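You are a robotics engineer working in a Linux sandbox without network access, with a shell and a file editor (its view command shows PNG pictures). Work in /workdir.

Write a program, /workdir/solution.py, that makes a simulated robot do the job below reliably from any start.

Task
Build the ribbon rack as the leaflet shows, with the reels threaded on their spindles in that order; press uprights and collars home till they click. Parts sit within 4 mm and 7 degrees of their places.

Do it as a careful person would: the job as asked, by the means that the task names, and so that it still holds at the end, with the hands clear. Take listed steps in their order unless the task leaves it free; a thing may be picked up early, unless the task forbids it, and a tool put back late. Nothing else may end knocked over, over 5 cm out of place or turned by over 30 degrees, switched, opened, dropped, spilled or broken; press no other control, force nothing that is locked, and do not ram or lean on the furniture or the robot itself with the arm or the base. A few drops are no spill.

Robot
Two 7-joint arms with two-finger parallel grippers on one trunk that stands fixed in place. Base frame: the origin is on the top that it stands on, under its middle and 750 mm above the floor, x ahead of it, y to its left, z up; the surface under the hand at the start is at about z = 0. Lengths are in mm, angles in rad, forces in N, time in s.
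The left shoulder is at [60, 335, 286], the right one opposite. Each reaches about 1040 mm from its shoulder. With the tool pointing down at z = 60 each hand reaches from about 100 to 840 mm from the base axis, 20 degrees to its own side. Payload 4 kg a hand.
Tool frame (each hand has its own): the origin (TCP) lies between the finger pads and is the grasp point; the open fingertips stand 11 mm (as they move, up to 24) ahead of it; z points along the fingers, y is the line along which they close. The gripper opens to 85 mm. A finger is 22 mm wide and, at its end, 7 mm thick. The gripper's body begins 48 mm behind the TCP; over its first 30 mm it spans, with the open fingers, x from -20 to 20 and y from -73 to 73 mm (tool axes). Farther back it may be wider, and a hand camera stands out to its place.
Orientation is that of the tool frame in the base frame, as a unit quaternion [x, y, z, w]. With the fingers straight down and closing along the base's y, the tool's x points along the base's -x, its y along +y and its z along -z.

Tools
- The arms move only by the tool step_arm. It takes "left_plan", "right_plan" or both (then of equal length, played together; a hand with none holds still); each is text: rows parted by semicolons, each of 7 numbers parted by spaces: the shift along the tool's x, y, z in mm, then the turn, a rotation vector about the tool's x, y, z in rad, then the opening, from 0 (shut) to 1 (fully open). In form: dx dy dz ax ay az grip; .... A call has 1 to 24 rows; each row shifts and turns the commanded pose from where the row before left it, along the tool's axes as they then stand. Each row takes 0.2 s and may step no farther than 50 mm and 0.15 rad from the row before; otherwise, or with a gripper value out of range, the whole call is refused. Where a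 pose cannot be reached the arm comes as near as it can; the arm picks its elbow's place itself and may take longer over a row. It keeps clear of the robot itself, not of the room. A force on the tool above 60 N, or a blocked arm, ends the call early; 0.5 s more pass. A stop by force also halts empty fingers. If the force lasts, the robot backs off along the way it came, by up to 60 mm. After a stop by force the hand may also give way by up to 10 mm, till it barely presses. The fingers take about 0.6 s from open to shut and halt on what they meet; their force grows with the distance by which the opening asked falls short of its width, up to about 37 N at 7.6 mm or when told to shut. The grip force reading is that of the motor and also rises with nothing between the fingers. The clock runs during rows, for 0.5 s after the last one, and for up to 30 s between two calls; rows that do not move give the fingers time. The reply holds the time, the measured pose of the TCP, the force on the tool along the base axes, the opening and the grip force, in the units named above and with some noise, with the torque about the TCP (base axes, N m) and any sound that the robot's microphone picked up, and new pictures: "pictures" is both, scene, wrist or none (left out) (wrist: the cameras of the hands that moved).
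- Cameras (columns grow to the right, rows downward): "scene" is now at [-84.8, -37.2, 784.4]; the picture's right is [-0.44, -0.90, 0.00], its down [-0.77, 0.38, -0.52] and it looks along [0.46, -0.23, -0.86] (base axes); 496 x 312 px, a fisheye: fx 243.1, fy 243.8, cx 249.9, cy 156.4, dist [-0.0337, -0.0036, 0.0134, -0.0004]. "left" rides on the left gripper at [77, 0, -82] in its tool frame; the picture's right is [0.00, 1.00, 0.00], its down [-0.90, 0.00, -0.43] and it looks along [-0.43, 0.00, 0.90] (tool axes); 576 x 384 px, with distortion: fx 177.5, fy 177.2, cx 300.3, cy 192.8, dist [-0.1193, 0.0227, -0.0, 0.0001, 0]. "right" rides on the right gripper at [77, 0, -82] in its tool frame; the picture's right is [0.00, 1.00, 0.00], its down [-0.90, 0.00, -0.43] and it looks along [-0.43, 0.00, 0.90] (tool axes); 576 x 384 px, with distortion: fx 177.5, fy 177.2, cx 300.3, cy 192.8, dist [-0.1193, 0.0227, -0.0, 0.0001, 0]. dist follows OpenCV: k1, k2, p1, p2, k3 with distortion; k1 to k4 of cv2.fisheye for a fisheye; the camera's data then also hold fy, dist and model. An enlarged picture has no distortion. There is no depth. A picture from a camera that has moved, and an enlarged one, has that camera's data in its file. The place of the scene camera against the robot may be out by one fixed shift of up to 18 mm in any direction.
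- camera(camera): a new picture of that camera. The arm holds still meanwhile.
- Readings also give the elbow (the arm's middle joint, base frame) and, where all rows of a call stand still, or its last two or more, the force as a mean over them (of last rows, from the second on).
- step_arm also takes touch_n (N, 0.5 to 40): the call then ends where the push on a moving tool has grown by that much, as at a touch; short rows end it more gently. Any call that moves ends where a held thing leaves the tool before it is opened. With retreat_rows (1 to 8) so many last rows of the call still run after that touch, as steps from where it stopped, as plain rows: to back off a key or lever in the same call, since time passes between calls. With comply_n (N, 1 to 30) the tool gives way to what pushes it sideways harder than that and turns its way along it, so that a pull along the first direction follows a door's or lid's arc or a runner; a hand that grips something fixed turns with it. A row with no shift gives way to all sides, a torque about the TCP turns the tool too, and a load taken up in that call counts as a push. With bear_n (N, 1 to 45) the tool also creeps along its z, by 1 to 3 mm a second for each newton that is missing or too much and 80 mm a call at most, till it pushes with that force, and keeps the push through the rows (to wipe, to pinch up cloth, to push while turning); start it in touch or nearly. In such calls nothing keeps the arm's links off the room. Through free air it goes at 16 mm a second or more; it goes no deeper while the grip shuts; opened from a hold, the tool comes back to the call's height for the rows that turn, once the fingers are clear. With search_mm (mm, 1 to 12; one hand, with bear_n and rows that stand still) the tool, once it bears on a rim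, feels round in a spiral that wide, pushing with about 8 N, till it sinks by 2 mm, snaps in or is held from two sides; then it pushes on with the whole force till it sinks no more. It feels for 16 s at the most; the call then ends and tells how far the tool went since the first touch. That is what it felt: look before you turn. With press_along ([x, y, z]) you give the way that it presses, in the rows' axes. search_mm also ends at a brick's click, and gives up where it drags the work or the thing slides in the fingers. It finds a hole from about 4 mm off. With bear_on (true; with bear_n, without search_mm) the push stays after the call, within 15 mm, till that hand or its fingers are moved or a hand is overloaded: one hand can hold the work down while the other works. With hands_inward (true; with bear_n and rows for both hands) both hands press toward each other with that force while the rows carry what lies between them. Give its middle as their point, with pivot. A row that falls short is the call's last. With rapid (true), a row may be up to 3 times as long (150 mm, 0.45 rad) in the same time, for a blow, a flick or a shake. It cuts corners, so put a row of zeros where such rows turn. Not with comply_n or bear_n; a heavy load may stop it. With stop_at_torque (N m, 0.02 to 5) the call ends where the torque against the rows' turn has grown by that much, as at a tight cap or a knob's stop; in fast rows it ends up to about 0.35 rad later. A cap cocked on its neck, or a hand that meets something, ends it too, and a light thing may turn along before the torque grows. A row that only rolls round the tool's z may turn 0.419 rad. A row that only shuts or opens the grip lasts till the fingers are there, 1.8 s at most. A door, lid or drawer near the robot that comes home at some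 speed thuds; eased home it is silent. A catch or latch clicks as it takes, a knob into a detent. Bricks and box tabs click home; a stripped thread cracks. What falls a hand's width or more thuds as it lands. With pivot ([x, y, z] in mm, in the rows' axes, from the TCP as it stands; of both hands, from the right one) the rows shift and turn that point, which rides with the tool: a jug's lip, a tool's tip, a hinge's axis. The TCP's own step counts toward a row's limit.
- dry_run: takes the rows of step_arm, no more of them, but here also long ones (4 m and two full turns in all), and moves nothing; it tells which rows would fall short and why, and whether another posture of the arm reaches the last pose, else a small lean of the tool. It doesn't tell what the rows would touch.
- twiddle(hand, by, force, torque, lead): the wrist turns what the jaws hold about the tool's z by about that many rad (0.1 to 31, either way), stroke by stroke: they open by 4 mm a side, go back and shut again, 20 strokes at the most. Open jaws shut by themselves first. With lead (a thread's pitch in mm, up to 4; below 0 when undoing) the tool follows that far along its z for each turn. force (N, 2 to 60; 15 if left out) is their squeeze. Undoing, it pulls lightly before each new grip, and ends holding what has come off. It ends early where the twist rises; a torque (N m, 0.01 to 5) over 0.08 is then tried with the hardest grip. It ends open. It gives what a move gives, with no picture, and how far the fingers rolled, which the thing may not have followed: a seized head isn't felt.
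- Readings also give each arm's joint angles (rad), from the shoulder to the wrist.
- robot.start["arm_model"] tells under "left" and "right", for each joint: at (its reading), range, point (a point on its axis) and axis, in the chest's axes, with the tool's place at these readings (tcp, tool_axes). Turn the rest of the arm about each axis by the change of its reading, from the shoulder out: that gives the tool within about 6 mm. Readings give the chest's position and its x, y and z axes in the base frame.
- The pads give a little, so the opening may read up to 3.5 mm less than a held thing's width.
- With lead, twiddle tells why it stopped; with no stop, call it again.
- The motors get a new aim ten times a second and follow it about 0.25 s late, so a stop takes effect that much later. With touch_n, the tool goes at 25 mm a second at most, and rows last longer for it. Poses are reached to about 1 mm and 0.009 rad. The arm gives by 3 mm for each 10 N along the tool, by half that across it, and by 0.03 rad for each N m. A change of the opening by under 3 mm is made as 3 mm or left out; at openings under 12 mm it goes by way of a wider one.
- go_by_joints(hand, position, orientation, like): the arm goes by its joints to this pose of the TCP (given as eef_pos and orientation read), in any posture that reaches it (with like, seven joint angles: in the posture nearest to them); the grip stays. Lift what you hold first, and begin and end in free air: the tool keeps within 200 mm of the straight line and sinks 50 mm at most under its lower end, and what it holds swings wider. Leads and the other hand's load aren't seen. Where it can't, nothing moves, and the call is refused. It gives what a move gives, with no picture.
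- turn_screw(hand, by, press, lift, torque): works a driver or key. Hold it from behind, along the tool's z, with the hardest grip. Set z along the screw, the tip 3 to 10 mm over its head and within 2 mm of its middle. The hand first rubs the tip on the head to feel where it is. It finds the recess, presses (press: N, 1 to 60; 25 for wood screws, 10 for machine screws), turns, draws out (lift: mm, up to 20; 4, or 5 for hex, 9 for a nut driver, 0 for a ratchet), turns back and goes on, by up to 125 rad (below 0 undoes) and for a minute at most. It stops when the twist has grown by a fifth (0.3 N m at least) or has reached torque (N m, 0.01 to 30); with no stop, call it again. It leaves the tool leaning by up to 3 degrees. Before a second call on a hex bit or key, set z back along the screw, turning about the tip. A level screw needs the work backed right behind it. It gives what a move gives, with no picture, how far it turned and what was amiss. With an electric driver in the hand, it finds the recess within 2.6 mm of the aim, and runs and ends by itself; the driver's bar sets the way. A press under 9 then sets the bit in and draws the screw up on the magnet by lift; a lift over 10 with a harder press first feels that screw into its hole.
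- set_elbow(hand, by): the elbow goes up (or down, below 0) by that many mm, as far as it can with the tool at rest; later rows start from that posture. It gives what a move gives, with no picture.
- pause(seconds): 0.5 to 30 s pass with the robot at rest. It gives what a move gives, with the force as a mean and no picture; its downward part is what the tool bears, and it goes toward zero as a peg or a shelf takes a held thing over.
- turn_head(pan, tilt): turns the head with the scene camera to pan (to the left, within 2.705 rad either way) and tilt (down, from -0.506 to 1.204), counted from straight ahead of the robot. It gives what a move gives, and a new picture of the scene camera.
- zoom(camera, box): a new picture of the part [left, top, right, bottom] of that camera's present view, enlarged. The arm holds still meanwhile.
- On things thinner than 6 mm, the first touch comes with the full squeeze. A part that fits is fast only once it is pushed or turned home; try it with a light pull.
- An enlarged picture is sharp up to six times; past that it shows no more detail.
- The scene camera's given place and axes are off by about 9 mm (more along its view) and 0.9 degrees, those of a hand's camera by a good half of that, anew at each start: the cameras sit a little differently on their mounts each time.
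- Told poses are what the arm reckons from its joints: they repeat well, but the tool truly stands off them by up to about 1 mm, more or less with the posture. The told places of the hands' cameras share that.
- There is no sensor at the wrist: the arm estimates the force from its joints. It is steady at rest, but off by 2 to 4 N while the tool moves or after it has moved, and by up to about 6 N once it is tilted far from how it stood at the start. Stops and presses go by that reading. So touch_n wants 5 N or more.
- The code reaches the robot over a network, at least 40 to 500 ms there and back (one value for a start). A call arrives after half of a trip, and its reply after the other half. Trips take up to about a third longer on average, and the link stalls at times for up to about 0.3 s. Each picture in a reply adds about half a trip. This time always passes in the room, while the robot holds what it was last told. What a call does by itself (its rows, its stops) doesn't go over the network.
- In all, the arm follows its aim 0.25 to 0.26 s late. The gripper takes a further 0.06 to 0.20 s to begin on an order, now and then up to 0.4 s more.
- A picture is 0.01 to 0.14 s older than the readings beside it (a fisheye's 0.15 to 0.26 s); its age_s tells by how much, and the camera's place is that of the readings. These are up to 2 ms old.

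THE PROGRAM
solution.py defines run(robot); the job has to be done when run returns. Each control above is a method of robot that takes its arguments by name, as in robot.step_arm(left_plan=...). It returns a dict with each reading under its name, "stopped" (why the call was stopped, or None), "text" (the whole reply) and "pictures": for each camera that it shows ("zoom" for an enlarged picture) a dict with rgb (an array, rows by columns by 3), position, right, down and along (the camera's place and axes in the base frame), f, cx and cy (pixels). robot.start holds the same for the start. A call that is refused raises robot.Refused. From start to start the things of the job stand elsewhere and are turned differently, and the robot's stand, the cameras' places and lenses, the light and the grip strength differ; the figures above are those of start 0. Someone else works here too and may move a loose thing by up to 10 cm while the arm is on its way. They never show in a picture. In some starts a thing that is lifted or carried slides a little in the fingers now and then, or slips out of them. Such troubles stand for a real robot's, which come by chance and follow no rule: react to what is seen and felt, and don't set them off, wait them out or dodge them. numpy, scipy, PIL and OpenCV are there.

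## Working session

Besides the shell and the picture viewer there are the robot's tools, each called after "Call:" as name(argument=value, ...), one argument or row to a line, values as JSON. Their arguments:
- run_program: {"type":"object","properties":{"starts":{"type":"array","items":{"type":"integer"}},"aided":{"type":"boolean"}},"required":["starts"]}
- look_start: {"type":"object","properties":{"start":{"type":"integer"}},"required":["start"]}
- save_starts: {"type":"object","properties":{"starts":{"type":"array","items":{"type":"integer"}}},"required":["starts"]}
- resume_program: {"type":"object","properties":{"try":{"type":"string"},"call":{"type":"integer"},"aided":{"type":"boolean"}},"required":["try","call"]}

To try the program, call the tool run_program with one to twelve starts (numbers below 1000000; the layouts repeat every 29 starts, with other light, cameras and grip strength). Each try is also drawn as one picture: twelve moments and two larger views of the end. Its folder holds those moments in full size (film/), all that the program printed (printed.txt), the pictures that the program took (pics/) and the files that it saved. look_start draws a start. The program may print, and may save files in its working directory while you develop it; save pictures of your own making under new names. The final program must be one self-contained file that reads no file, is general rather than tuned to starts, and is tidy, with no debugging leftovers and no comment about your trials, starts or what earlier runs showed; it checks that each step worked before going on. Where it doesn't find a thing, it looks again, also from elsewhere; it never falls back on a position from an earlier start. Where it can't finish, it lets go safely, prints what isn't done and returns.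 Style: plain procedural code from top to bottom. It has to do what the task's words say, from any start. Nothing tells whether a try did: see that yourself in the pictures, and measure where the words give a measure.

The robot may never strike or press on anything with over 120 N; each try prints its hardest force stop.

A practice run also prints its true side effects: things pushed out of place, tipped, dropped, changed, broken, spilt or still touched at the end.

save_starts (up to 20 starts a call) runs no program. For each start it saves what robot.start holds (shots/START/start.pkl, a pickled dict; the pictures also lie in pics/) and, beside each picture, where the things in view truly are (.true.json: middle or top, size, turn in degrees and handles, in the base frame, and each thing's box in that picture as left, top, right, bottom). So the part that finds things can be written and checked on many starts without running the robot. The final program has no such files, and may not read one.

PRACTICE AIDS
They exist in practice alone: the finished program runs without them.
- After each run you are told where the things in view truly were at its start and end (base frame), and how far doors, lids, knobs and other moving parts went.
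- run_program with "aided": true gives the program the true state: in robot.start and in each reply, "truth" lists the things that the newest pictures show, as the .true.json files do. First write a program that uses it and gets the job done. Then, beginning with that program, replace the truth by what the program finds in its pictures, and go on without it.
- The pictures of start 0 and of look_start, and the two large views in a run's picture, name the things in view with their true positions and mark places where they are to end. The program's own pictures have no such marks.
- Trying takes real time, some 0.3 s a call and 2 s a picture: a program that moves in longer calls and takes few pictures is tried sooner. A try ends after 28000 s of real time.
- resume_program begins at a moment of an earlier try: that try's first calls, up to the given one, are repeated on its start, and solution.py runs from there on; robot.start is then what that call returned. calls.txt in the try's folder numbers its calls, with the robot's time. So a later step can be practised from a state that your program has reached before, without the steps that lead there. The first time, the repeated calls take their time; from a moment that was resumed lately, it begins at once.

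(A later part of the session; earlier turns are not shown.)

```bash
cd /workdir && ls && ls src runs && cat src/a_shapes.py
```

```text
ex.py
kin.py
lib0.py
m1.py
m2.py
meas.py
meas2.py
mont.py
pics
runs
shots
showshots.py
solution.py
src
start0
tab.py
runs:
002_start1
003_start0
004_start0
005_start0
006_start0
007_start0
008_start0
009_start0

src:
a_shapes.py
b_motion.py
c_vision.py
"""Builds the ribbon rack of the leaflet.

Every part has a model (convex pieces and edges). The hand cameras find the parts, the models are fitted
to the pictures, and grips and paths are chosen so that hand and arm keep clear of all that is known.
Lengths are in mm. Poses are 4 x 4 matrices in the base frame. Round parts have their axis along z.
"""
from functools import lru_cache

import cv2
import numpy as np
from scipy.optimize import linear_sum_assignment
from scipy.spatial import ConvexHull
from scipy.spatial.transform import Rotation

# The leaflet. Rack axes: x to the right as seen from the brass rule, y to the back, z up.
UPPER_REELS = ('red', 'orange', 'yellow', 'green', 'blue')      # from the flange on, which lies to the left
LOWER_REELS = ('purple', 'pink', 'white', 'teal')
BASE_TOP, SLOT_X, SLOT_Y = 24.0, 65.8, 3.15
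UPPER_NOTCH, LOWER_NOTCH, BAR_NOTCH = (51.0, 94.8), (-11.7, 44.8), (-58.5, 25.8)    # (y, z) of the axes
FLANGE_LOW, FLANGE_HIGH, SHOULDER, SPINDLE_TIP = 16.0, 21.0, 123.3, 149.0           # along the spindle

# The parts tray: two slots with the uprights, and a stand with a hole for each spindle.
MAT_TOP, HOLDER_TOP, STAND_TOP = 8.0, 21.0, 25.0
HOLDER_SLOTS = ((-35.0, 57.0), (-95.0, 57.0))
STAND_HOLES = ((35.0, 60.0), (95.0, 60.0))

UPRIGHT_OUTLINE = (
    (-75, 0), (-75, 34.3), (-71.8, 39.2), (-66.3, 39.2), (-63.2, 34.3), (-63.2, 21.8), (-53.8, 21.8),
    (-53.8, 34.3), (-50.3, 39.2), (-45.3, 39.2), (-24.6, 58), (-19.4, 58), (-16.3, 53), (-16.3, 40.8),
    (-7.1, 40.8), (-7.1, 53), (-3.7, 58), (1.3, 58), (38.2, 108), (43.1, 108), (46.3, 103), (46.3, 90.8),
    (55.6, 90.8), (55.6, 103), (58.9, 108), (63.9, 108), (75, 93.4), (75, 0), (53.1, 0), (53.1, -12),
    (-46.9, -12), (-46.9, 0))

X, Y, Z = np.eye(3)
STATE = {}      # the robot, its last reply and its arm model
HANDS = {}      # for each hand: commanded pose, opening, held part, camera correction
PARTS = {}      # for each part found: name, shape, pose


class Trouble(Exception):
    """A step did not work out."""


# ---------------------------------------------------------------- poses

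def turn(vector):
    return cv2.Rodrigues(np.array(vector, float))[0]


def turn_of(matrix):
    return Rotation.from_matrix(matrix).as_rotvec()


def pose(place=(0, 0, 0), axes=None):
    result = np.eye(4)
    result[:3, 3] = place
    if axes is not None:
        result[:3, :3] = axes
    return result


def spun(axis, degrees):
    return pose(axes=turn(np.radians(degrees) * np.asarray(axis)))


def inverse(frame):
    return pose(-frame[:3, 3] @ frame[:3, :3], frame[:3, :3].T)


def placed(frame, points):
    return np.asarray(points, float) @ frame[:3, :3].T + frame[:3, 3]


def shifted(frame, by):
    return pose(by) @ frame


def unit(vector):
    return vector / (np.linalg.norm(vector, axis=-1, keepdims=True) + 1e-12)


def angle_between(a, b):
    return np.degrees(np.arccos(np.clip(unit(a) @ unit(b), -1, 1)))


def pointed(frame, axis):
    """The frame, turned the shortest way till its z lies along axis."""
    about = np.cross(frame[:3, 2], axis)
    about = unit(about) if np.linalg.norm(about) > 1e-9 else frame[:3, 0]
    return pose(frame[:3, 3], turn(about * np.radians(angle_between(frame[:3, 2], axis))) @ frame[:3, :3])


def gap(a, b):
    """Distance and angle (degrees) between two poses."""
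    return np.linalg.norm(a[:3, 3] - b[:3, 3]), np.degrees(np.linalg.norm(turn_of(a[:3, :3].T @ b[:3, :3])))


def yaw_of(frame):
    return np.degrees(np.arctan2(frame[1, 0], frame[0, 0]))


def downward(yaw, pitch=0, roll=0):
    """Fingers down; at yaw 0 the camera is on the robot's side, and pitch swings the fingers towards it."""
    return spun(Z, yaw) @ spun(Y, 180 + pitch) @ spun(X, roll)


# ---------------------------------------------------------------- shapes

def block(x0, x1, y0, y1, z0, z1):
    return np.array([(x, y, z) for x in (x0, x1) for y in (y0, y1) for z in (z0, z1)], float)


def slab(outline, half):
    return np.array([(x, y, z) for x in (-half, half) for y, z in outline], float)


def ring(radius, z, count, middle=(0, 0)):
    """Edge samples of a circle: rows of place and direction."""
    t = np.arange(count) * 2 * np.pi / count
    return np.c_[middle[0] + radius * np.cos(t), middle[1] + radius * np.sin(t), z + 0 * t, -np.sin(t), np.cos(t), 0 * t]


def drum(radius, z0, z1):
    return np.vstack([ring(radius, z, 16)[:, :3] for z in (z0, z1)])


def line(a, b, spacing=5.0, margin=1.5):
    """Edge samples of a straight edge."""
    a, b = np.array(a, float), np.array(b, float)
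    length = np.linalg.norm(b - a)
    count = max(1, round((length - 2 * margin) / spacing))
    along = margin + (np.arange(count) + 0.5) * (length - 2 * margin) / count
    return np.c_[a + along[:, None] * unit(b - a), np.tile(unit(b - a), (count, 1))]


def rectangle(x0, x1, y0, y1, z, spacing=5.0, margin=1.5):
    corners = ((x0, y0, z), (x1, y0, z), (x1, y1, z), (x0, y1, z))
    return np.vstack([line(corners[i - 1], corners[i], spacing, margin) for i in range(4)])


def skin_of(corners, spacing):
    """Points spread over the surface of a convex piece."""
    points = []
    for a, b, c in corners[ConvexHull(corners).simplices]:
        n = int(max(np.linalg.norm(b - a), np.linalg.norm(c - a), np.linalg.norm(c - b)) / spacing * 1.5) + 1
        points += [a + (b - a) * i / n + (c - a) * j / n for i in range(n + 1) for j in range(n + 1 - i)]
    points = np.vstack([corners, points])
    return points[np.unique(np.round(points / spacing), axis=0, return_index=True)[1]]


def make_shape(pieces, edges=(), rods=(), spacing=5.0):
    """A shape: convex pieces as planes, points on its skin, sharp edges, and rods (radius, z0, z1) with outlines."""
    faces = [np.unique(np.round(ConvexHull(piece).equations, 5), axis=0) for piece in pieces]
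    most = max(len(f) for f in faces)
    corners = np.vstack(pieces)
    return {'planes': np.array([np.vstack([f, np.repeat(f[:1], most - len(f), 0)]) for f in faces]),
            'skin': np.vstack([skin_of(piece, spacing) for piece in pieces]) if spacing else corners,
            'edges': np.vstack([np.zeros((0, 6)), *edges]), 'rods': rods, 'pieces': pieces,
            'low': corners.min(0), 'high': corners.max(0)}


def turned_shape(rods, rings):
    return make_shape([drum(*rod) for rod in rods], [ring(*r) for r in rings], rods)


def reel_edges(middle, width):
    return [ring(r, middle + side * width / 2, n) for side in (-1, 1) for r, n in ((27, 48), (11, 24), (5.9, 16))]


def reel_width(colour):
    return 20.0 if colour in UPPER_REELS else 25.0


@lru_cache(maxsize=None)
def shape_of(kind):
    if kind == 'base':
        slots = [rectangle(x - 6.6, x + 6.6, SLOT_Y - 50.5, SLOT_Y + 50.5, BASE_TOP, 4) for x in (-SLOT_X, SLOT_X)]
        rule = line((-80, -76.8, BASE_TOP + 0.3), (80, -76.8, BASE_TOP + 0.3), 6)
        return make_shape([block(-92, 92, -88.2, 88.2, 0, BASE_TOP)],
                          [rectangle(-91.9, 91.9, -88.2, 88.2, BASE_TOP, 6, 8), *slots, rule], spacing=0)
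    if kind == 'upright':
        o = UPRIGHT_OUTLINE
        pieces = [o[0:5] + ((-63.2, 0),), ((-63.2, 0), o[5], o[6], (-53.8, 0)),
                  ((-53.8, 0), *o[7:10], (-45.3, 0)), ((-45.3, 0), *o[9:13], (-16.3, 0)),
                  ((-16.3, 0), o[13], o[14], (-7.1, 0)), ((-7.1, 0), *o[15:18], (1.3, 0)),
                  ((1.3, 0), *o[17:21], (46.3, 0)), ((46.3, 0), o[21], o[22], (55.6, 0)),
                  ((55.6, 0), *o[23:28]), o[28:]]
        edges = [line((x, *o[i - 1]), (x, *o[i]), 5, 1) for x in (-6, 6) for i in range(len(o))]
        edges += [line((-6, *corner), (6, *corner), 2.5, 1) for corner in o[:28]]
        return make_shape([slab(piece, 6) for piece in pieces], edges, spacing=6)
    if kind == 'tray':
        cradles = [piece for x in (-50, 50) for piece in (block(x - 5, x + 5, -125, -95, 0, 20),
                                                          block(x - 5, x + 5, -120, -114.5, 0, 29),
                                                          block(x - 5, x + 5, -105.5, -100, 0, 29))]
        return make_shape([block(-125, 125, -140, 140, 0, MAT_TOP), block(15, 115, 40, 80, 0, STAND_TOP),
                           block(-117, -13, -5, 125, 0, HOLDER_TOP), *cradles],
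                          [rectangle(-125, 125, -140, 140, MAT_TOP, 10), rectangle(15, 115, 40, 80, STAND_TOP, 4),
                           *[ring(4.3, STAND_TOP, 14, hole) for hole in STAND_HOLES]], spacing=0)
    if kind == 'mat':
        return make_shape([block(-125, 125, -125, 125, 0, MAT_TOP)], [rectangle(-125, 125, -125, 125, MAT_TOP, 8)], spacing=0)
    if kind == 'leaflet':
        sides = [line((x, 0, 2), (x, 148, 262), 10) for x in (-211, 211)]
        return make_shape([slab(((-2, 0), (146, 266), (156, 266), (186, 0)), 213)],
                          [line((-211, 0, 2), (211, 0, 2), 10), *sides], spacing=0)
    if kind == 'spindle':
        return turned_shape(((4, 0, FLANGE_LOW), (16, FLANGE_LOW, FLANGE_HIGH), (5, FLANGE_HIGH, SHOULDER),
                             (4, SHOULDER, SPINDLE_TIP)),
                            ((3.5, 0, 14), (15.4, FLANGE_LOW, 32), (15.4, FLANGE_HIGH, 32), (3.5, SPINDLE_TIP - 0.3, 14)))
    if kind == 'bar':
        return turned_shape(((7.6, -84, -75), (4, -75, 75), (7.6, 75, 84)),
                            [(7.3, z, 20) for z in (-84, -75, 75, 84)])
    if kind == 'collar':
        return turned_shape(((15.2, -5, 5),), [(r, z, n) for z in (-5, 5) for r, n in ((15.1, 36), (4.8, 16))])
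    width = reel_width(kind)
    return make_shape([drum(27.2, -width / 2, width / 2)], reel_edges(0, width))


def fingertip(opening):
    """How far the fingertips stand ahead of the TCP."""
    return np.sqrt(57.5 ** 2 - (opening / 2 - 5.7) ** 2) - 33.5


@lru_cache(maxsize=None)
def hand_shape(opening):
    tip, half = fingertip(opening), opening / 2
    swing = np.arcsin(37 / 57.5) - np.arcsin((half - 5.7) / 57.5) - 0.12
    crank_y, crank_z = 30.6 + 31.7 * np.cos(swing), 31.7 * np.sin(swing) - 89
    pieces = []
    for side in ((1, 1, 1), (1, -1, 1)):
        pieces += [block(-11, 11, half, half + 7.5, tip - 38, tip) * side,
                   slab(((half + 7, tip - 6), (half + 12, tip - 6), (half + 14.5, tip - 13), (half + 14.5, tip - 40),
                         (half + 7, tip - 40)), 10) * side,
                   slab(((half + 1, tip - 38), (half + 14.5, tip - 38), (half + 29, tip - 45), (half + 33, tip - 51),
                         (crank_y + 7, crank_z), (crank_y + 2, crank_z - 7), (30, -98), (7, -86)), 19.5) * side]
    camera = np.array([(x, y, z) for y in (-14, 14) for x, z in ((64, -91), (85, -81), (99, -110), (76, -121))], float)
    pieces += [block(-20, 20, -24, 24, -98, -48), drum(38, -200, -96), camera, block(30, 72, -8, 8, -130, -105),
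               block(30, 79, -47, 47, -182, -129), block(-55, -30, -14, 14, -127, -81)]
    return make_shape(pieces, spacing=6)


def add_part(name, kind, frame):
    PARTS[name] = {'name': name, 'kind': kind, 'shape': shape_of(kind), 'pose': frame}
    return PARTS[name]


def distance_to(part, points, reach=25.0):
    """Least distance from the points to the part, as far as reach; below zero inside it."""
    shape = part['shape']
    local = placed(inverse(part['pose']), points)
    local = local[((local > shape['low'] - reach) & (local < shape['high'] + reach)).all(1)]
    if not len(local):
        return reach
    planes = shape['planes']
    return min(reach, (planes[..., :3] @ local.T + planes[..., 3:]).max(1).min())


def hidden_by(shape, frame, points, eye, grow):
    """Which of the points the shape, grown by so much, hides from the eye."""
    planes, local = shape['planes'], inverse(frame)
    near = planes[..., :3] @ placed(local, points).T + planes[..., 3:] - grow
    far = planes[..., :3] @ placed(local, eye)[:, None] + planes[..., 3:] - grow
    cross = near / np.where(np.abs(near - far) < 1e-9, 1e-9, near - far)
    enter = np.where(near > 0, np.where(far > 0, 2, cross), 0).max(1)
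    leave = np.where((far > 0) & (near <= 0), cross, 1).min(1)
    return (enter < leave).any(0)
```

```bash
cd /workdir && cat src/b_motion.py
```

```text
# ---------------------------------------------------------------- the arms

def reading(hand, what):
    return np.array(STATE['reply'][f'{hand}_{what}'], float)


def tool_pose(hand):
    return pose(reading(hand, 'eef_pos'), Rotation.from_quat(reading(hand, 'orientation')).as_matrix())


def other_hand(hand):
    return 'left' if hand == 'right' else 'right'


def arm_at(hand, joints):
    """Tool pose, Jacobian and the joints' places for these joint angles."""
    model = STATE['arms'][hand]
    axes, shift, points, lines = np.eye(3), STATE['chest'], np.empty((7, 3)), np.empty((7, 3))
    for i, angle in enumerate(joints - model['at']):
        points[i], lines[i] = axes @ model['point'][i] + shift, axes @ model['axis'][i]
        axes = axes @ turn(model['axis'][i] * angle)
        shift = points[i] - axes @ model['point'][i]
    tool = pose(axes @ model['tcp'] + shift, axes @ model['tool_axes'].T)
    return tool, np.vstack([np.cross(lines, tool[:3, 3] - points).T, 300 * lines.T]), points


def follow(hand, joints, path):
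    """The joint angles at the end of the path, taking least steps as the arm does; None where it would fall short."""
    low, high = STATE['arms'][hand]['range'].T
    spare = np.array([0.1, 0.1, 0.1, 0.2, 0.1, 0.05, 0.08])
    low, high = np.minimum(low + spare, joints - 0.01), np.maximum(high - spare, joints + 0.01)
    for goal in path:
        for _ in range(8):
            tool, jacobian, points = arm_at(hand, joints)
            error = np.r_[goal[:3, 3] - tool[:3, 3], 300 * cv2.Rodrigues(goal[:3, :3] @ tool[:3, :3].T)[0].ravel()]
            if np.linalg.norm(error) < 3:
                break
            step = jacobian.T @ np.linalg.solve(jacobian @ jacobian.T + 4 * np.eye(6), error)
            joints = joints + step * min(1, 0.2 / np.abs(step).max())
        else:
            return None
        if (joints < low).any() or (joints > high).any() or not links_clear(hand, points):
            return None
    return joints


def links_clear(hand, points):
    """Whether upper arm, forearm and wrist keep off the table, the tall things and the trunk."""
    t = np.linspace(0, 1, 8)[:, None]
    links = np.vstack([points[a] + t * (points[b] - points[a]) for a, b in ((2, 3), (3, 5), (5, 6))])
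    if links[:, 2].min() < 110 or np.hypot(links[:, 0] + 40, links[:, 1]).min() < 170:
        return False
    low = links[links[:, 2] < 340]
    return not len(low) or all(distance_to(part, low, 70) > 58 for part in PARTS.values()
                               if part['kind'] in ('leaflet', 'upright', 'spindle', 'roll') and 'hand' not in part)


def between(start, goal, step=20.0, degrees=6.0, round_turns=0):
    """Poses from start (left out) to goal on a straight line; round_turns adds whole turns about the vertical."""
    change = goal[:3, :3] @ start[:3, :3].T
    twist = np.arctan2(change[1, 0] - change[0, 1], change[0, 0] + change[1, 1]) + 2 * np.pi * round_turns
    swing = turn_of(turn(-twist * Z) @ change)
    way = goal[:3, 3] - start[:3, 3]
    count = int(max(np.linalg.norm(way) / step, np.degrees(np.hypot(twist, np.linalg.norm(swing))) / degrees)) + 1
    return [pose(start[:3, 3] + way * t, turn(twist * t * Z) @ turn(swing * t) @ start[:3, :3])
            for t in np.arange(1, count + 1) / count]


def clearance(path, opening, load=None, ignore=(), enough=25.0):
    """Least distance of the hand, and of a load (shape, pose in the tool), to the table and the parts on a path."""
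    skin = hand_shape(round(opening))['skin']
    if load is not None:
        skin = np.vstack([skin, placed(load[1], load[0]['skin'])])
    points = np.vstack([placed(frame, skin) for frame in path])
    least = min(enough, points[:, 2].min())
    for part in PARTS.values():
        if least > 0 and part['name'] not in ignore and 'hand' not in part:
            top = placed(part['pose'], block(*np.c_[part['shape']['low'], part['shape']['high']].ravel()))[:, 2].max()
            least = min(least, distance_to(part, points[points[:, 2] < top + least], least))
    return least


def load_of(hand):
    part = HANDS[hand]['held']
    return None if part is None else (part['shape'], part['in_hand'])


def take_reply(reply):
    STATE['reply'] = reply
    for hand, state in HANDS.items():
        if state['held'] is not None:
            state['held']['pose'] = tool_pose(hand) @ state['held']['in_hand']
    if 'click' in reply['text']:
        STATE['clicks'] += 1
    return reply['stopped']


def play(hand, path, **options):
    """Runs the poses as rows. Returns why it was stopped, or None."""
    state = HANDS[hand]
    size = -(-len(path) // -(-len(path) // 24))
    for first in range(0, len(path), size):
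        start, rows = state['aim'], []
        for frame in path[first:first + size]:
            step = inverse(state['aim']) @ frame
            rows.append(' '.join(f'{v:.5f}' for v in (*step[:3, 3], *turn_of(step[:3, :3]), state['grip'])))
            state['aim'] = frame
        stopped = take_reply(STATE['robot'].step_arm(**{f'{hand}_plan': ';'.join(rows)}, **options))
        if stopped and 'touch_n' in options:
            way = unit(state['aim'][:3, 3] - start[:3, 3])
            state['aim'] = shifted(state['aim'], way * (way @ (reading(hand, 'eef_pos') - state['aim'][:3, 3])))
        elif stopped or 'out of reach' in STATE['reply']['text']:
            state['aim'], stopped = tool_pose(hand), stopped or 'out of reach'
        if stopped:
            return stopped
    return None


def wait(hand, rows=1):
    play(hand, [HANDS[hand]['aim']] * rows)


def set_opening(hand, opening):
    HANDS[hand]['grip'] = min(1.0, opening / 85)
    wait(hand, 3)
    return float(reading(hand, 'gripper_width'))


def go_straight(hand, goal, step=20.0):
    stopped = play(hand, between(HANDS[hand]['aim'], goal, step))
    if stopped:
        raise Trouble(f'the {hand} hand was stopped: {stopped}')


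def settle(hand, goal, near=0.35, degrees=0.25):
    """Brings the tool exactly to a pose close by. Tiny steps get lost, so each try comes in from a little higher."""
    for _ in range(3):
        off, tilt = gap(tool_pose(hand), goal)
        if off < near and tilt < degrees:
            break
        above = shifted(goal, 4 * Z)
        play(hand, between(HANDS[hand]['aim'], above, 8) + [above, goal, goal])
        HANDS[hand]['aim'] = tool_pose(hand)


def feel_to(hand, goal, force=6.0, step=3.0):
    """Goes straight to the goal, or till the tool touches. Returns how much of the way is left."""
    way = unit(goal[:3, 3] - HANDS[hand]['aim'][:3, 3])
    step = max(step, min(10.0, gap(HANDS[hand]['aim'], goal)[0] / 23))
    play(hand, between(HANDS[hand]['aim'], goal, step), touch_n=force)
    return way @ (goal[:3, 3] - reading(hand, 'eef_pos'))


def route(hand, joints, start, goal, opening, load):
    """The lowest free path up, across and down from start to goal, and the joint angles there; or None."""
    at_ends = min(clearance([start], opening, load), clearance([goal], opening, load))
    lowest = max(start[2, 3], goal[2, 3])
    heights = [None] + [z for z in np.arange(lowest, 440, 25)]
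    ways = [0, 1, -1]
    for height in heights:
        for round_turns in list(ways):
            if height is None:
                legs = [between(start, goal, round_turns=round_turns)]
            else:
                first, second = shifted(start, (height - start[2, 3]) * Z), shifted(goal, (height - goal[2, 3]) * Z)
                legs = [between(start, first), between(first, second, round_turns=round_turns), between(second, goal)]
            across = legs[len(legs) // 2]
            if len(across) > 58 or clearance(across, opening, load) < min(15, at_ends - 0.5):
                continue
            path = [frame for leg in legs for frame in leg]
            arrival = follow(hand, joints, path)
            if arrival is None:
                if height is not None:
                    ways.remove(round_turns)
            elif clearance(path, opening, load) >= min(5, at_ends - 1):
                return path, arrival
    return None


def opening_now(hand):
    state = HANDS[hand]
    return float(reading(hand, 'gripper_width')) if state['held'] is not None else 85 * state['grip']


def travel(hand, goal):
    """Goes to the goal through free air. Returns False, without moving, where there is no way."""
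    state = HANDS[hand]
    found = route(hand, reading(hand, 'joint angles'), state['aim'], goal, opening_now(hand), load_of(hand))
    if found is None:
        return False
    stopped = play(hand, found[0])
    if stopped:
        raise Trouble(f'the {hand} hand was stopped: {stopped}')
    if gap(tool_pose(hand), goal)[0] > 1.5 or gap(tool_pose(hand), goal)[1] > 0.6:
        wait(hand)
        state['aim'] = tool_pose(hand)
        go_straight(hand, goal)
    return True
```

```bash
cd /workdir && cat src/c_vision.py
```

```text
# ---------------------------------------------------------------- pictures and model fitting

def camera_of(picture):
    axes = Rotation.from_matrix(np.array([picture['right'], picture['down'], picture['along']]).T).as_matrix()
    return pose(picture['position'], axes)


def eye_pose(view):
    return view['told'] @ HANDS[view['hand']]['correction']


def pixels(view, points):
    local = placed(inverse(eye_pose(view)), points)
    return local[..., :2] / np.maximum(local[..., 2:], 1) * view['f'] + view['centre']


def snap(hand, points, margin=12.0):
    """An enlarged picture of these points from where the hand stands."""
    state = HANDS[hand]
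    lens = state['lens']
    local = placed(inverse(tool_pose(hand) @ state['mount'] @ state['correction']), np.reshape(points, (-1, 3)))
    depth = np.maximum(local[:, 2:], 20)
    rays = np.clip(np.vstack([(local[:, :2] - margin) / depth, (local[:, :2] + margin) / depth]), (-1.7, -1.2), (1.7, 1.2))
    low, high = rays.min(0), rays.max(0)
    corners = np.array([low, high, (low[0], high[1]), (high[0], low[1])])
    r2 = (corners ** 2).sum(1, keepdims=True)
    spots = corners * (1 + lens['dist'][0] * r2 + lens['dist'][1] * r2 ** 2) * lens['f'] + (lens['cx'], lens['cy'])
    size = np.array(lens['rgb'].shape[1::-1])
    first = np.clip(spots.min(0), 0, size - 40)
    last = np.clip(spots.max(0), first + 40, size)
    picture = STATE['robot'].zoom(camera=hand, box=[int(v) for v in (*first, *np.ceil(last))])['pictures']['zoom']
    return view_of(hand, picture, tool_pose(hand), float(reading(hand, 'gripper_width')))


def view_of(hand, picture, tool, opening):
    rgb = np.asarray(picture['rgb'], np.float32)
    return {'hand': hand, 'rgb': cv2.GaussianBlur(rgb, (0, 0), 0.8), 'told': camera_of(picture), 'f': picture['f'],
            'centre': np.array([picture['cx'], picture['cy']]), 'tool': tool, 'opening': round(opening)}


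def outline_of(part):
    """Corners of the box round a part."""
    return placed(part['pose'], block(*np.c_[part['shape']['low'], part['shape']['high']].ravel()))


def sample(image, spots):
    flat = spots.reshape(-1, 2).astype(np.float32)
    rows = -(-len(flat) // 1024)
    grid = np.resize(flat, (rows, 1024, 2))
    values = cv2.remap(image, grid, None, cv2.INTER_LINEAR, borderMode=cv2.BORDER_REPLICATE)
    return values.reshape(rows * 1024, -1)[:len(flat)].reshape(*spots.shape[:-1], -1)


def in_sight(view, points, but=None):
    """Which points lie in the picture and are hidden neither by the hand nor by a known part."""
    eye, spots = eye_pose(view)[:3, 3], pixels(view, points)
    seen = ((spots > 4) & (spots < np.array(view['rgb'].shape[1::-1]) - 5)).all(1)
    blockers = [(fingers_shape(view['opening']), view['tool'], 1.5)]
    blockers += [(part['shape'], part['pose'], -0.3) for part in PARTS.values() if part is not but]
    for shape, frame, grow in blockers:
        if seen.any():
            seen[seen] = ~hidden_by(shape, frame, points[seen], eye, grow)
    return seen


@lru_cache(maxsize=None)
def fingers_shape(opening):
    return make_shape(hand_shape(opening)['pieces'][:8], spacing=0)


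def edges_in(view, part, frame):
    """Edge samples of the part, in its own axes, that the view would show with the part at this pose."""
    shape, eye = part['shape'], eye_pose(view)[:3, 3]
    local = placed(inverse(frame), eye)
    edges = [shape['edges']]
    for radius, z0, z1 in shape['rods']:
        if np.hypot(*local[:2]) > 1.5 * radius:
            half = np.arccos(radius / np.hypot(*local[:2]))
            for bearing in np.arctan2(local[1], local[0]) + np.array([-half, half]):
                x, y = radius * np.cos(bearing), radius * np.sin(bearing)
                edges.append(line((x, y, z0), (x, y, z1), 3.0))
    edges = np.vstack(edges)
    points = placed(frame, edges[:, :3])
    across = np.linalg.norm(np.cross(unit(local - edges[:, :3]), edges[:, 3:]), axis=1) > 0.25
    return edges[across & ~hidden_by(shape, frame, points, eye, -0.7) & in_sight(view, points, part)]


def edge_offsets(view, points, directions, reach):
    """For each edge sample: its pixel, its normal, how far along that the picture has an edge, and how clear that is."""
    spots = pixels(view, points)
    along = unit(pixels(view, points + 0.1 * directions) - spots)
    normal = along[:, ::-1] * (-1, 1)
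    steps = np.arange(-reach - 1.5, reach + 1.6, 0.5)
    probes = (spots[:, None, None] + steps[:, None, None] * normal[:, None, None]
              + np.arange(-2, 3)[:, None] * along[:, None, None])
    profile = np.sqrt(sample(view['rgb'], probes).mean(2) + 8) * 22
    slope = np.linalg.norm(profile[:, 2:] - profile[:, :-2], axis=2)
    before, here, after, steps = slope[:, :-2], slope[:, 1:-1], slope[:, 2:], steps[2:-2]
    merit = np.where((here >= before) & (here > after), np.sqrt(here) * np.exp(-(steps / reach) ** 2), 0)
    best = np.arange(len(points)), merit.argmax(1)
    offset = steps[best[1]] + 0.25 * (before[best] - after[best]) / (before[best] - 2 * here[best] + after[best] - 1e-9)
    clear = np.where(merit[best] > 0, np.clip((here[best] - 2) / 8, 0, 1), 0)
    return spots, normal, np.where(clear > 0, offset, 0), clear


def edge_terms(view, part, frame, edges, reach):
    """Residuals (px), their weights, and their slopes against a small move of the part and of the camera."""
    eye = eye_pose(view)
    points = placed(frame, edges[:, :3])
    local = placed(inverse(eye), points)
    reach = float(np.clip(reach * view['f'] / np.median(local[:, 2]), 2.0, 24.0))
    _, normal, offset, clear = edge_offsets(view, points, edges[:, 3:] @ frame[:3, :3].T, reach)
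    slope = view['f'] / local[:, 2:] * np.c_[normal, -(normal * local[:, :2]).sum(1) / local[:, 2]]
    world = slope @ eye[:3, :3].T
    of_part = np.c_[world, np.cross(points - frame[:3, 3], world)]
    of_camera = -np.c_[slope, np.cross(local, slope)]
    weight = clear / (1 + (offset / (0.35 * reach)) ** 2) ** 2
    return offset, weight, of_part, of_camera, clear


def nudged(frame, move):
    return pose(frame[:3, 3] + move[:3], turn(move[3:]) @ frame[:3, :3])


def freedom(shift, degrees, axes=None):
    """How firmly a fit holds to its first guess: the spread along and about each of these axes."""
    spread = np.r_[np.broadcast_to(shift, 3), np.radians(np.broadcast_to(degrees, 3))]
    axes = np.kron(np.eye(2), np.eye(3) if axes is None else axes)
    return axes @ np.diag(spread ** -2.0) @ axes.T


ON_TABLE = freedom((30, 30, 0.3), (0.1, 0.1, 20))


def fit(part, views, firm, reach=4.0, guess=None):
    """Fits the part's edges to the views. Returns its pose and the share of its edges that the pictures bear out."""
    guess = part['pose'] if guess is None else guess
    frame, shown = guess, []
    for i, now in enumerate(np.r_[np.geomspace(reach, 0.6, 7), 0.6]):
        if i % 3 == 0:
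            shown = [(view, edges_in(view, part, frame)) for view in views]
            shown = [(view, edges) for view, edges in shown if len(edges) > 7]
        normal = firm.copy()
        pull = -firm @ np.r_[frame[:3, 3] - guess[:3, 3], turn_of(frame[:3, :3] @ guess[:3, :3].T)]
        agreed = []
        for view, edges in shown:
            offset, weight, slope, _, clear = edge_terms(view, part, frame, edges, now)
            weight = weight * 0.5 * min(1.0, 0.8 / now)
            normal += slope.T @ (slope * weight[:, None])
            pull += slope.T @ (offset * weight)
            agreed.append(np.minimum(1, 2 * clear) * (np.abs(offset) < np.maximum(1.2, 0.5 * np.linalg.norm(slope[:, :3], axis=1))))
        if not agreed:
            return guess, 0.0
        frame = nudged(frame, np.linalg.solve(normal, pull))
    return frame, float(np.concatenate(agreed).mean())


def edge_field(image, blur):
    """For each pixel the doubled direction of its colour edge, up to 1 long, smeared over blur pixels."""
    soft = np.sqrt(image + 8) * 22
    dx, dy = cv2.Sobel(soft, cv2.CV_32F, 1, 0) / 8, cv2.Sobel(soft, cv2.CV_32F, 0, 1) / 8
    xx, yy, xy = (dx * dx).sum(2), (dy * dy).sum(2), (dx * dy).sum(2)
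    field = np.dstack([xx - yy, 2 * xy]) / (xx + yy + 40)[..., None]
    return cv2.GaussianBlur(field, (0, 0), blur)


def best_guesses(part, views, guesses, blur=1.5, count=3, apart=4.0):
    """Of many poses close to the part's, the few whose edges agree best with the views."""
    guesses = np.array(guesses)
    score = np.zeros(len(guesses))
    for view in views:
        edges = edges_in(view, part, part['pose'])
        if len(edges) < 8:
            continue
        edges = edges[::-(-len(edges) // 150)]
        scale = view['f'] / np.linalg.norm(placed(part['pose'], edges[:, :3].mean(0)) - eye_pose(view)[:3, 3])
        field = edge_field(view['rgb'], max(1.0, blur * scale))
        points = edges[:, :3] @ guesses[:, :3, :3].transpose(0, 2, 1) + guesses[:, None, :3, 3]
        spots = pixels(view, points)
        along = unit(pixels(view, points + 0.1 * edges[:, 3:] @ guesses[:, :3, :3].transpose(0, 2, 1)) - spots)
        doubled = np.stack([along[..., 1] ** 2 - along[..., 0] ** 2, -2 * along[..., 0] * along[..., 1]], -1)
        score += (sample(field, spots) * doubled).sum(2).mean(1)
    marks = part['shape']['low'], part['shape']['high']
    chosen = []
    for i in np.argsort(-score)[:400]:
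        if all(np.abs(placed(guesses[i], marks) - placed(other, marks)).max() > apart for other in chosen):
            chosen.append(guesses[i])
            if len(chosen) == count:
                break
    return chosen


def best_fit(part, views, firm, guesses, reach=3.0):
    return max((fit(part, views, firm, reach, guess) for guess in guesses), key=lambda found: found[1])


def fit_camera(hand, part, views):
    """Fits the camera's true place on the hand, together with the pose of a part that rests on the table."""
    state = HANDS[hand]
    guess = part['pose']
    firm = np.zeros((12, 12))
    firm[:6, :6], firm[6:, 6:] = ON_TABLE, freedom(8, 1)
    for now in np.r_[np.geomspace(3, 0.6, 8), 0.6]:
        frame, correction = part['pose'], state['correction']
        normal = firm.copy()
        pull = -firm @ np.r_[frame[:3, 3] - guess[:3, 3], turn_of(frame[:3, :3] @ guess[:3, :3].T),
                             correction[:3, 3], turn_of(correction[:3, :3])]
        agreed = []
        for view in views:
            offset, weight, of_part, of_camera, clear = edge_terms(view, part, frame, edges_in(view, part, frame), now)
            slope = np.c_[of_part, of_camera]
            normal += slope.T @ (slope * weight[:, None])
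            pull += slope.T @ (offset * weight)
            agreed.append(np.mean((clear > 0.3) & (np.abs(offset) < 1.5)))
        move = np.linalg.solve(normal, pull)
        part['pose'], state['correction'] = nudged(frame, move[:6]), correction @ nudged(np.eye(4), move[6:])
    return min(agreed)
```

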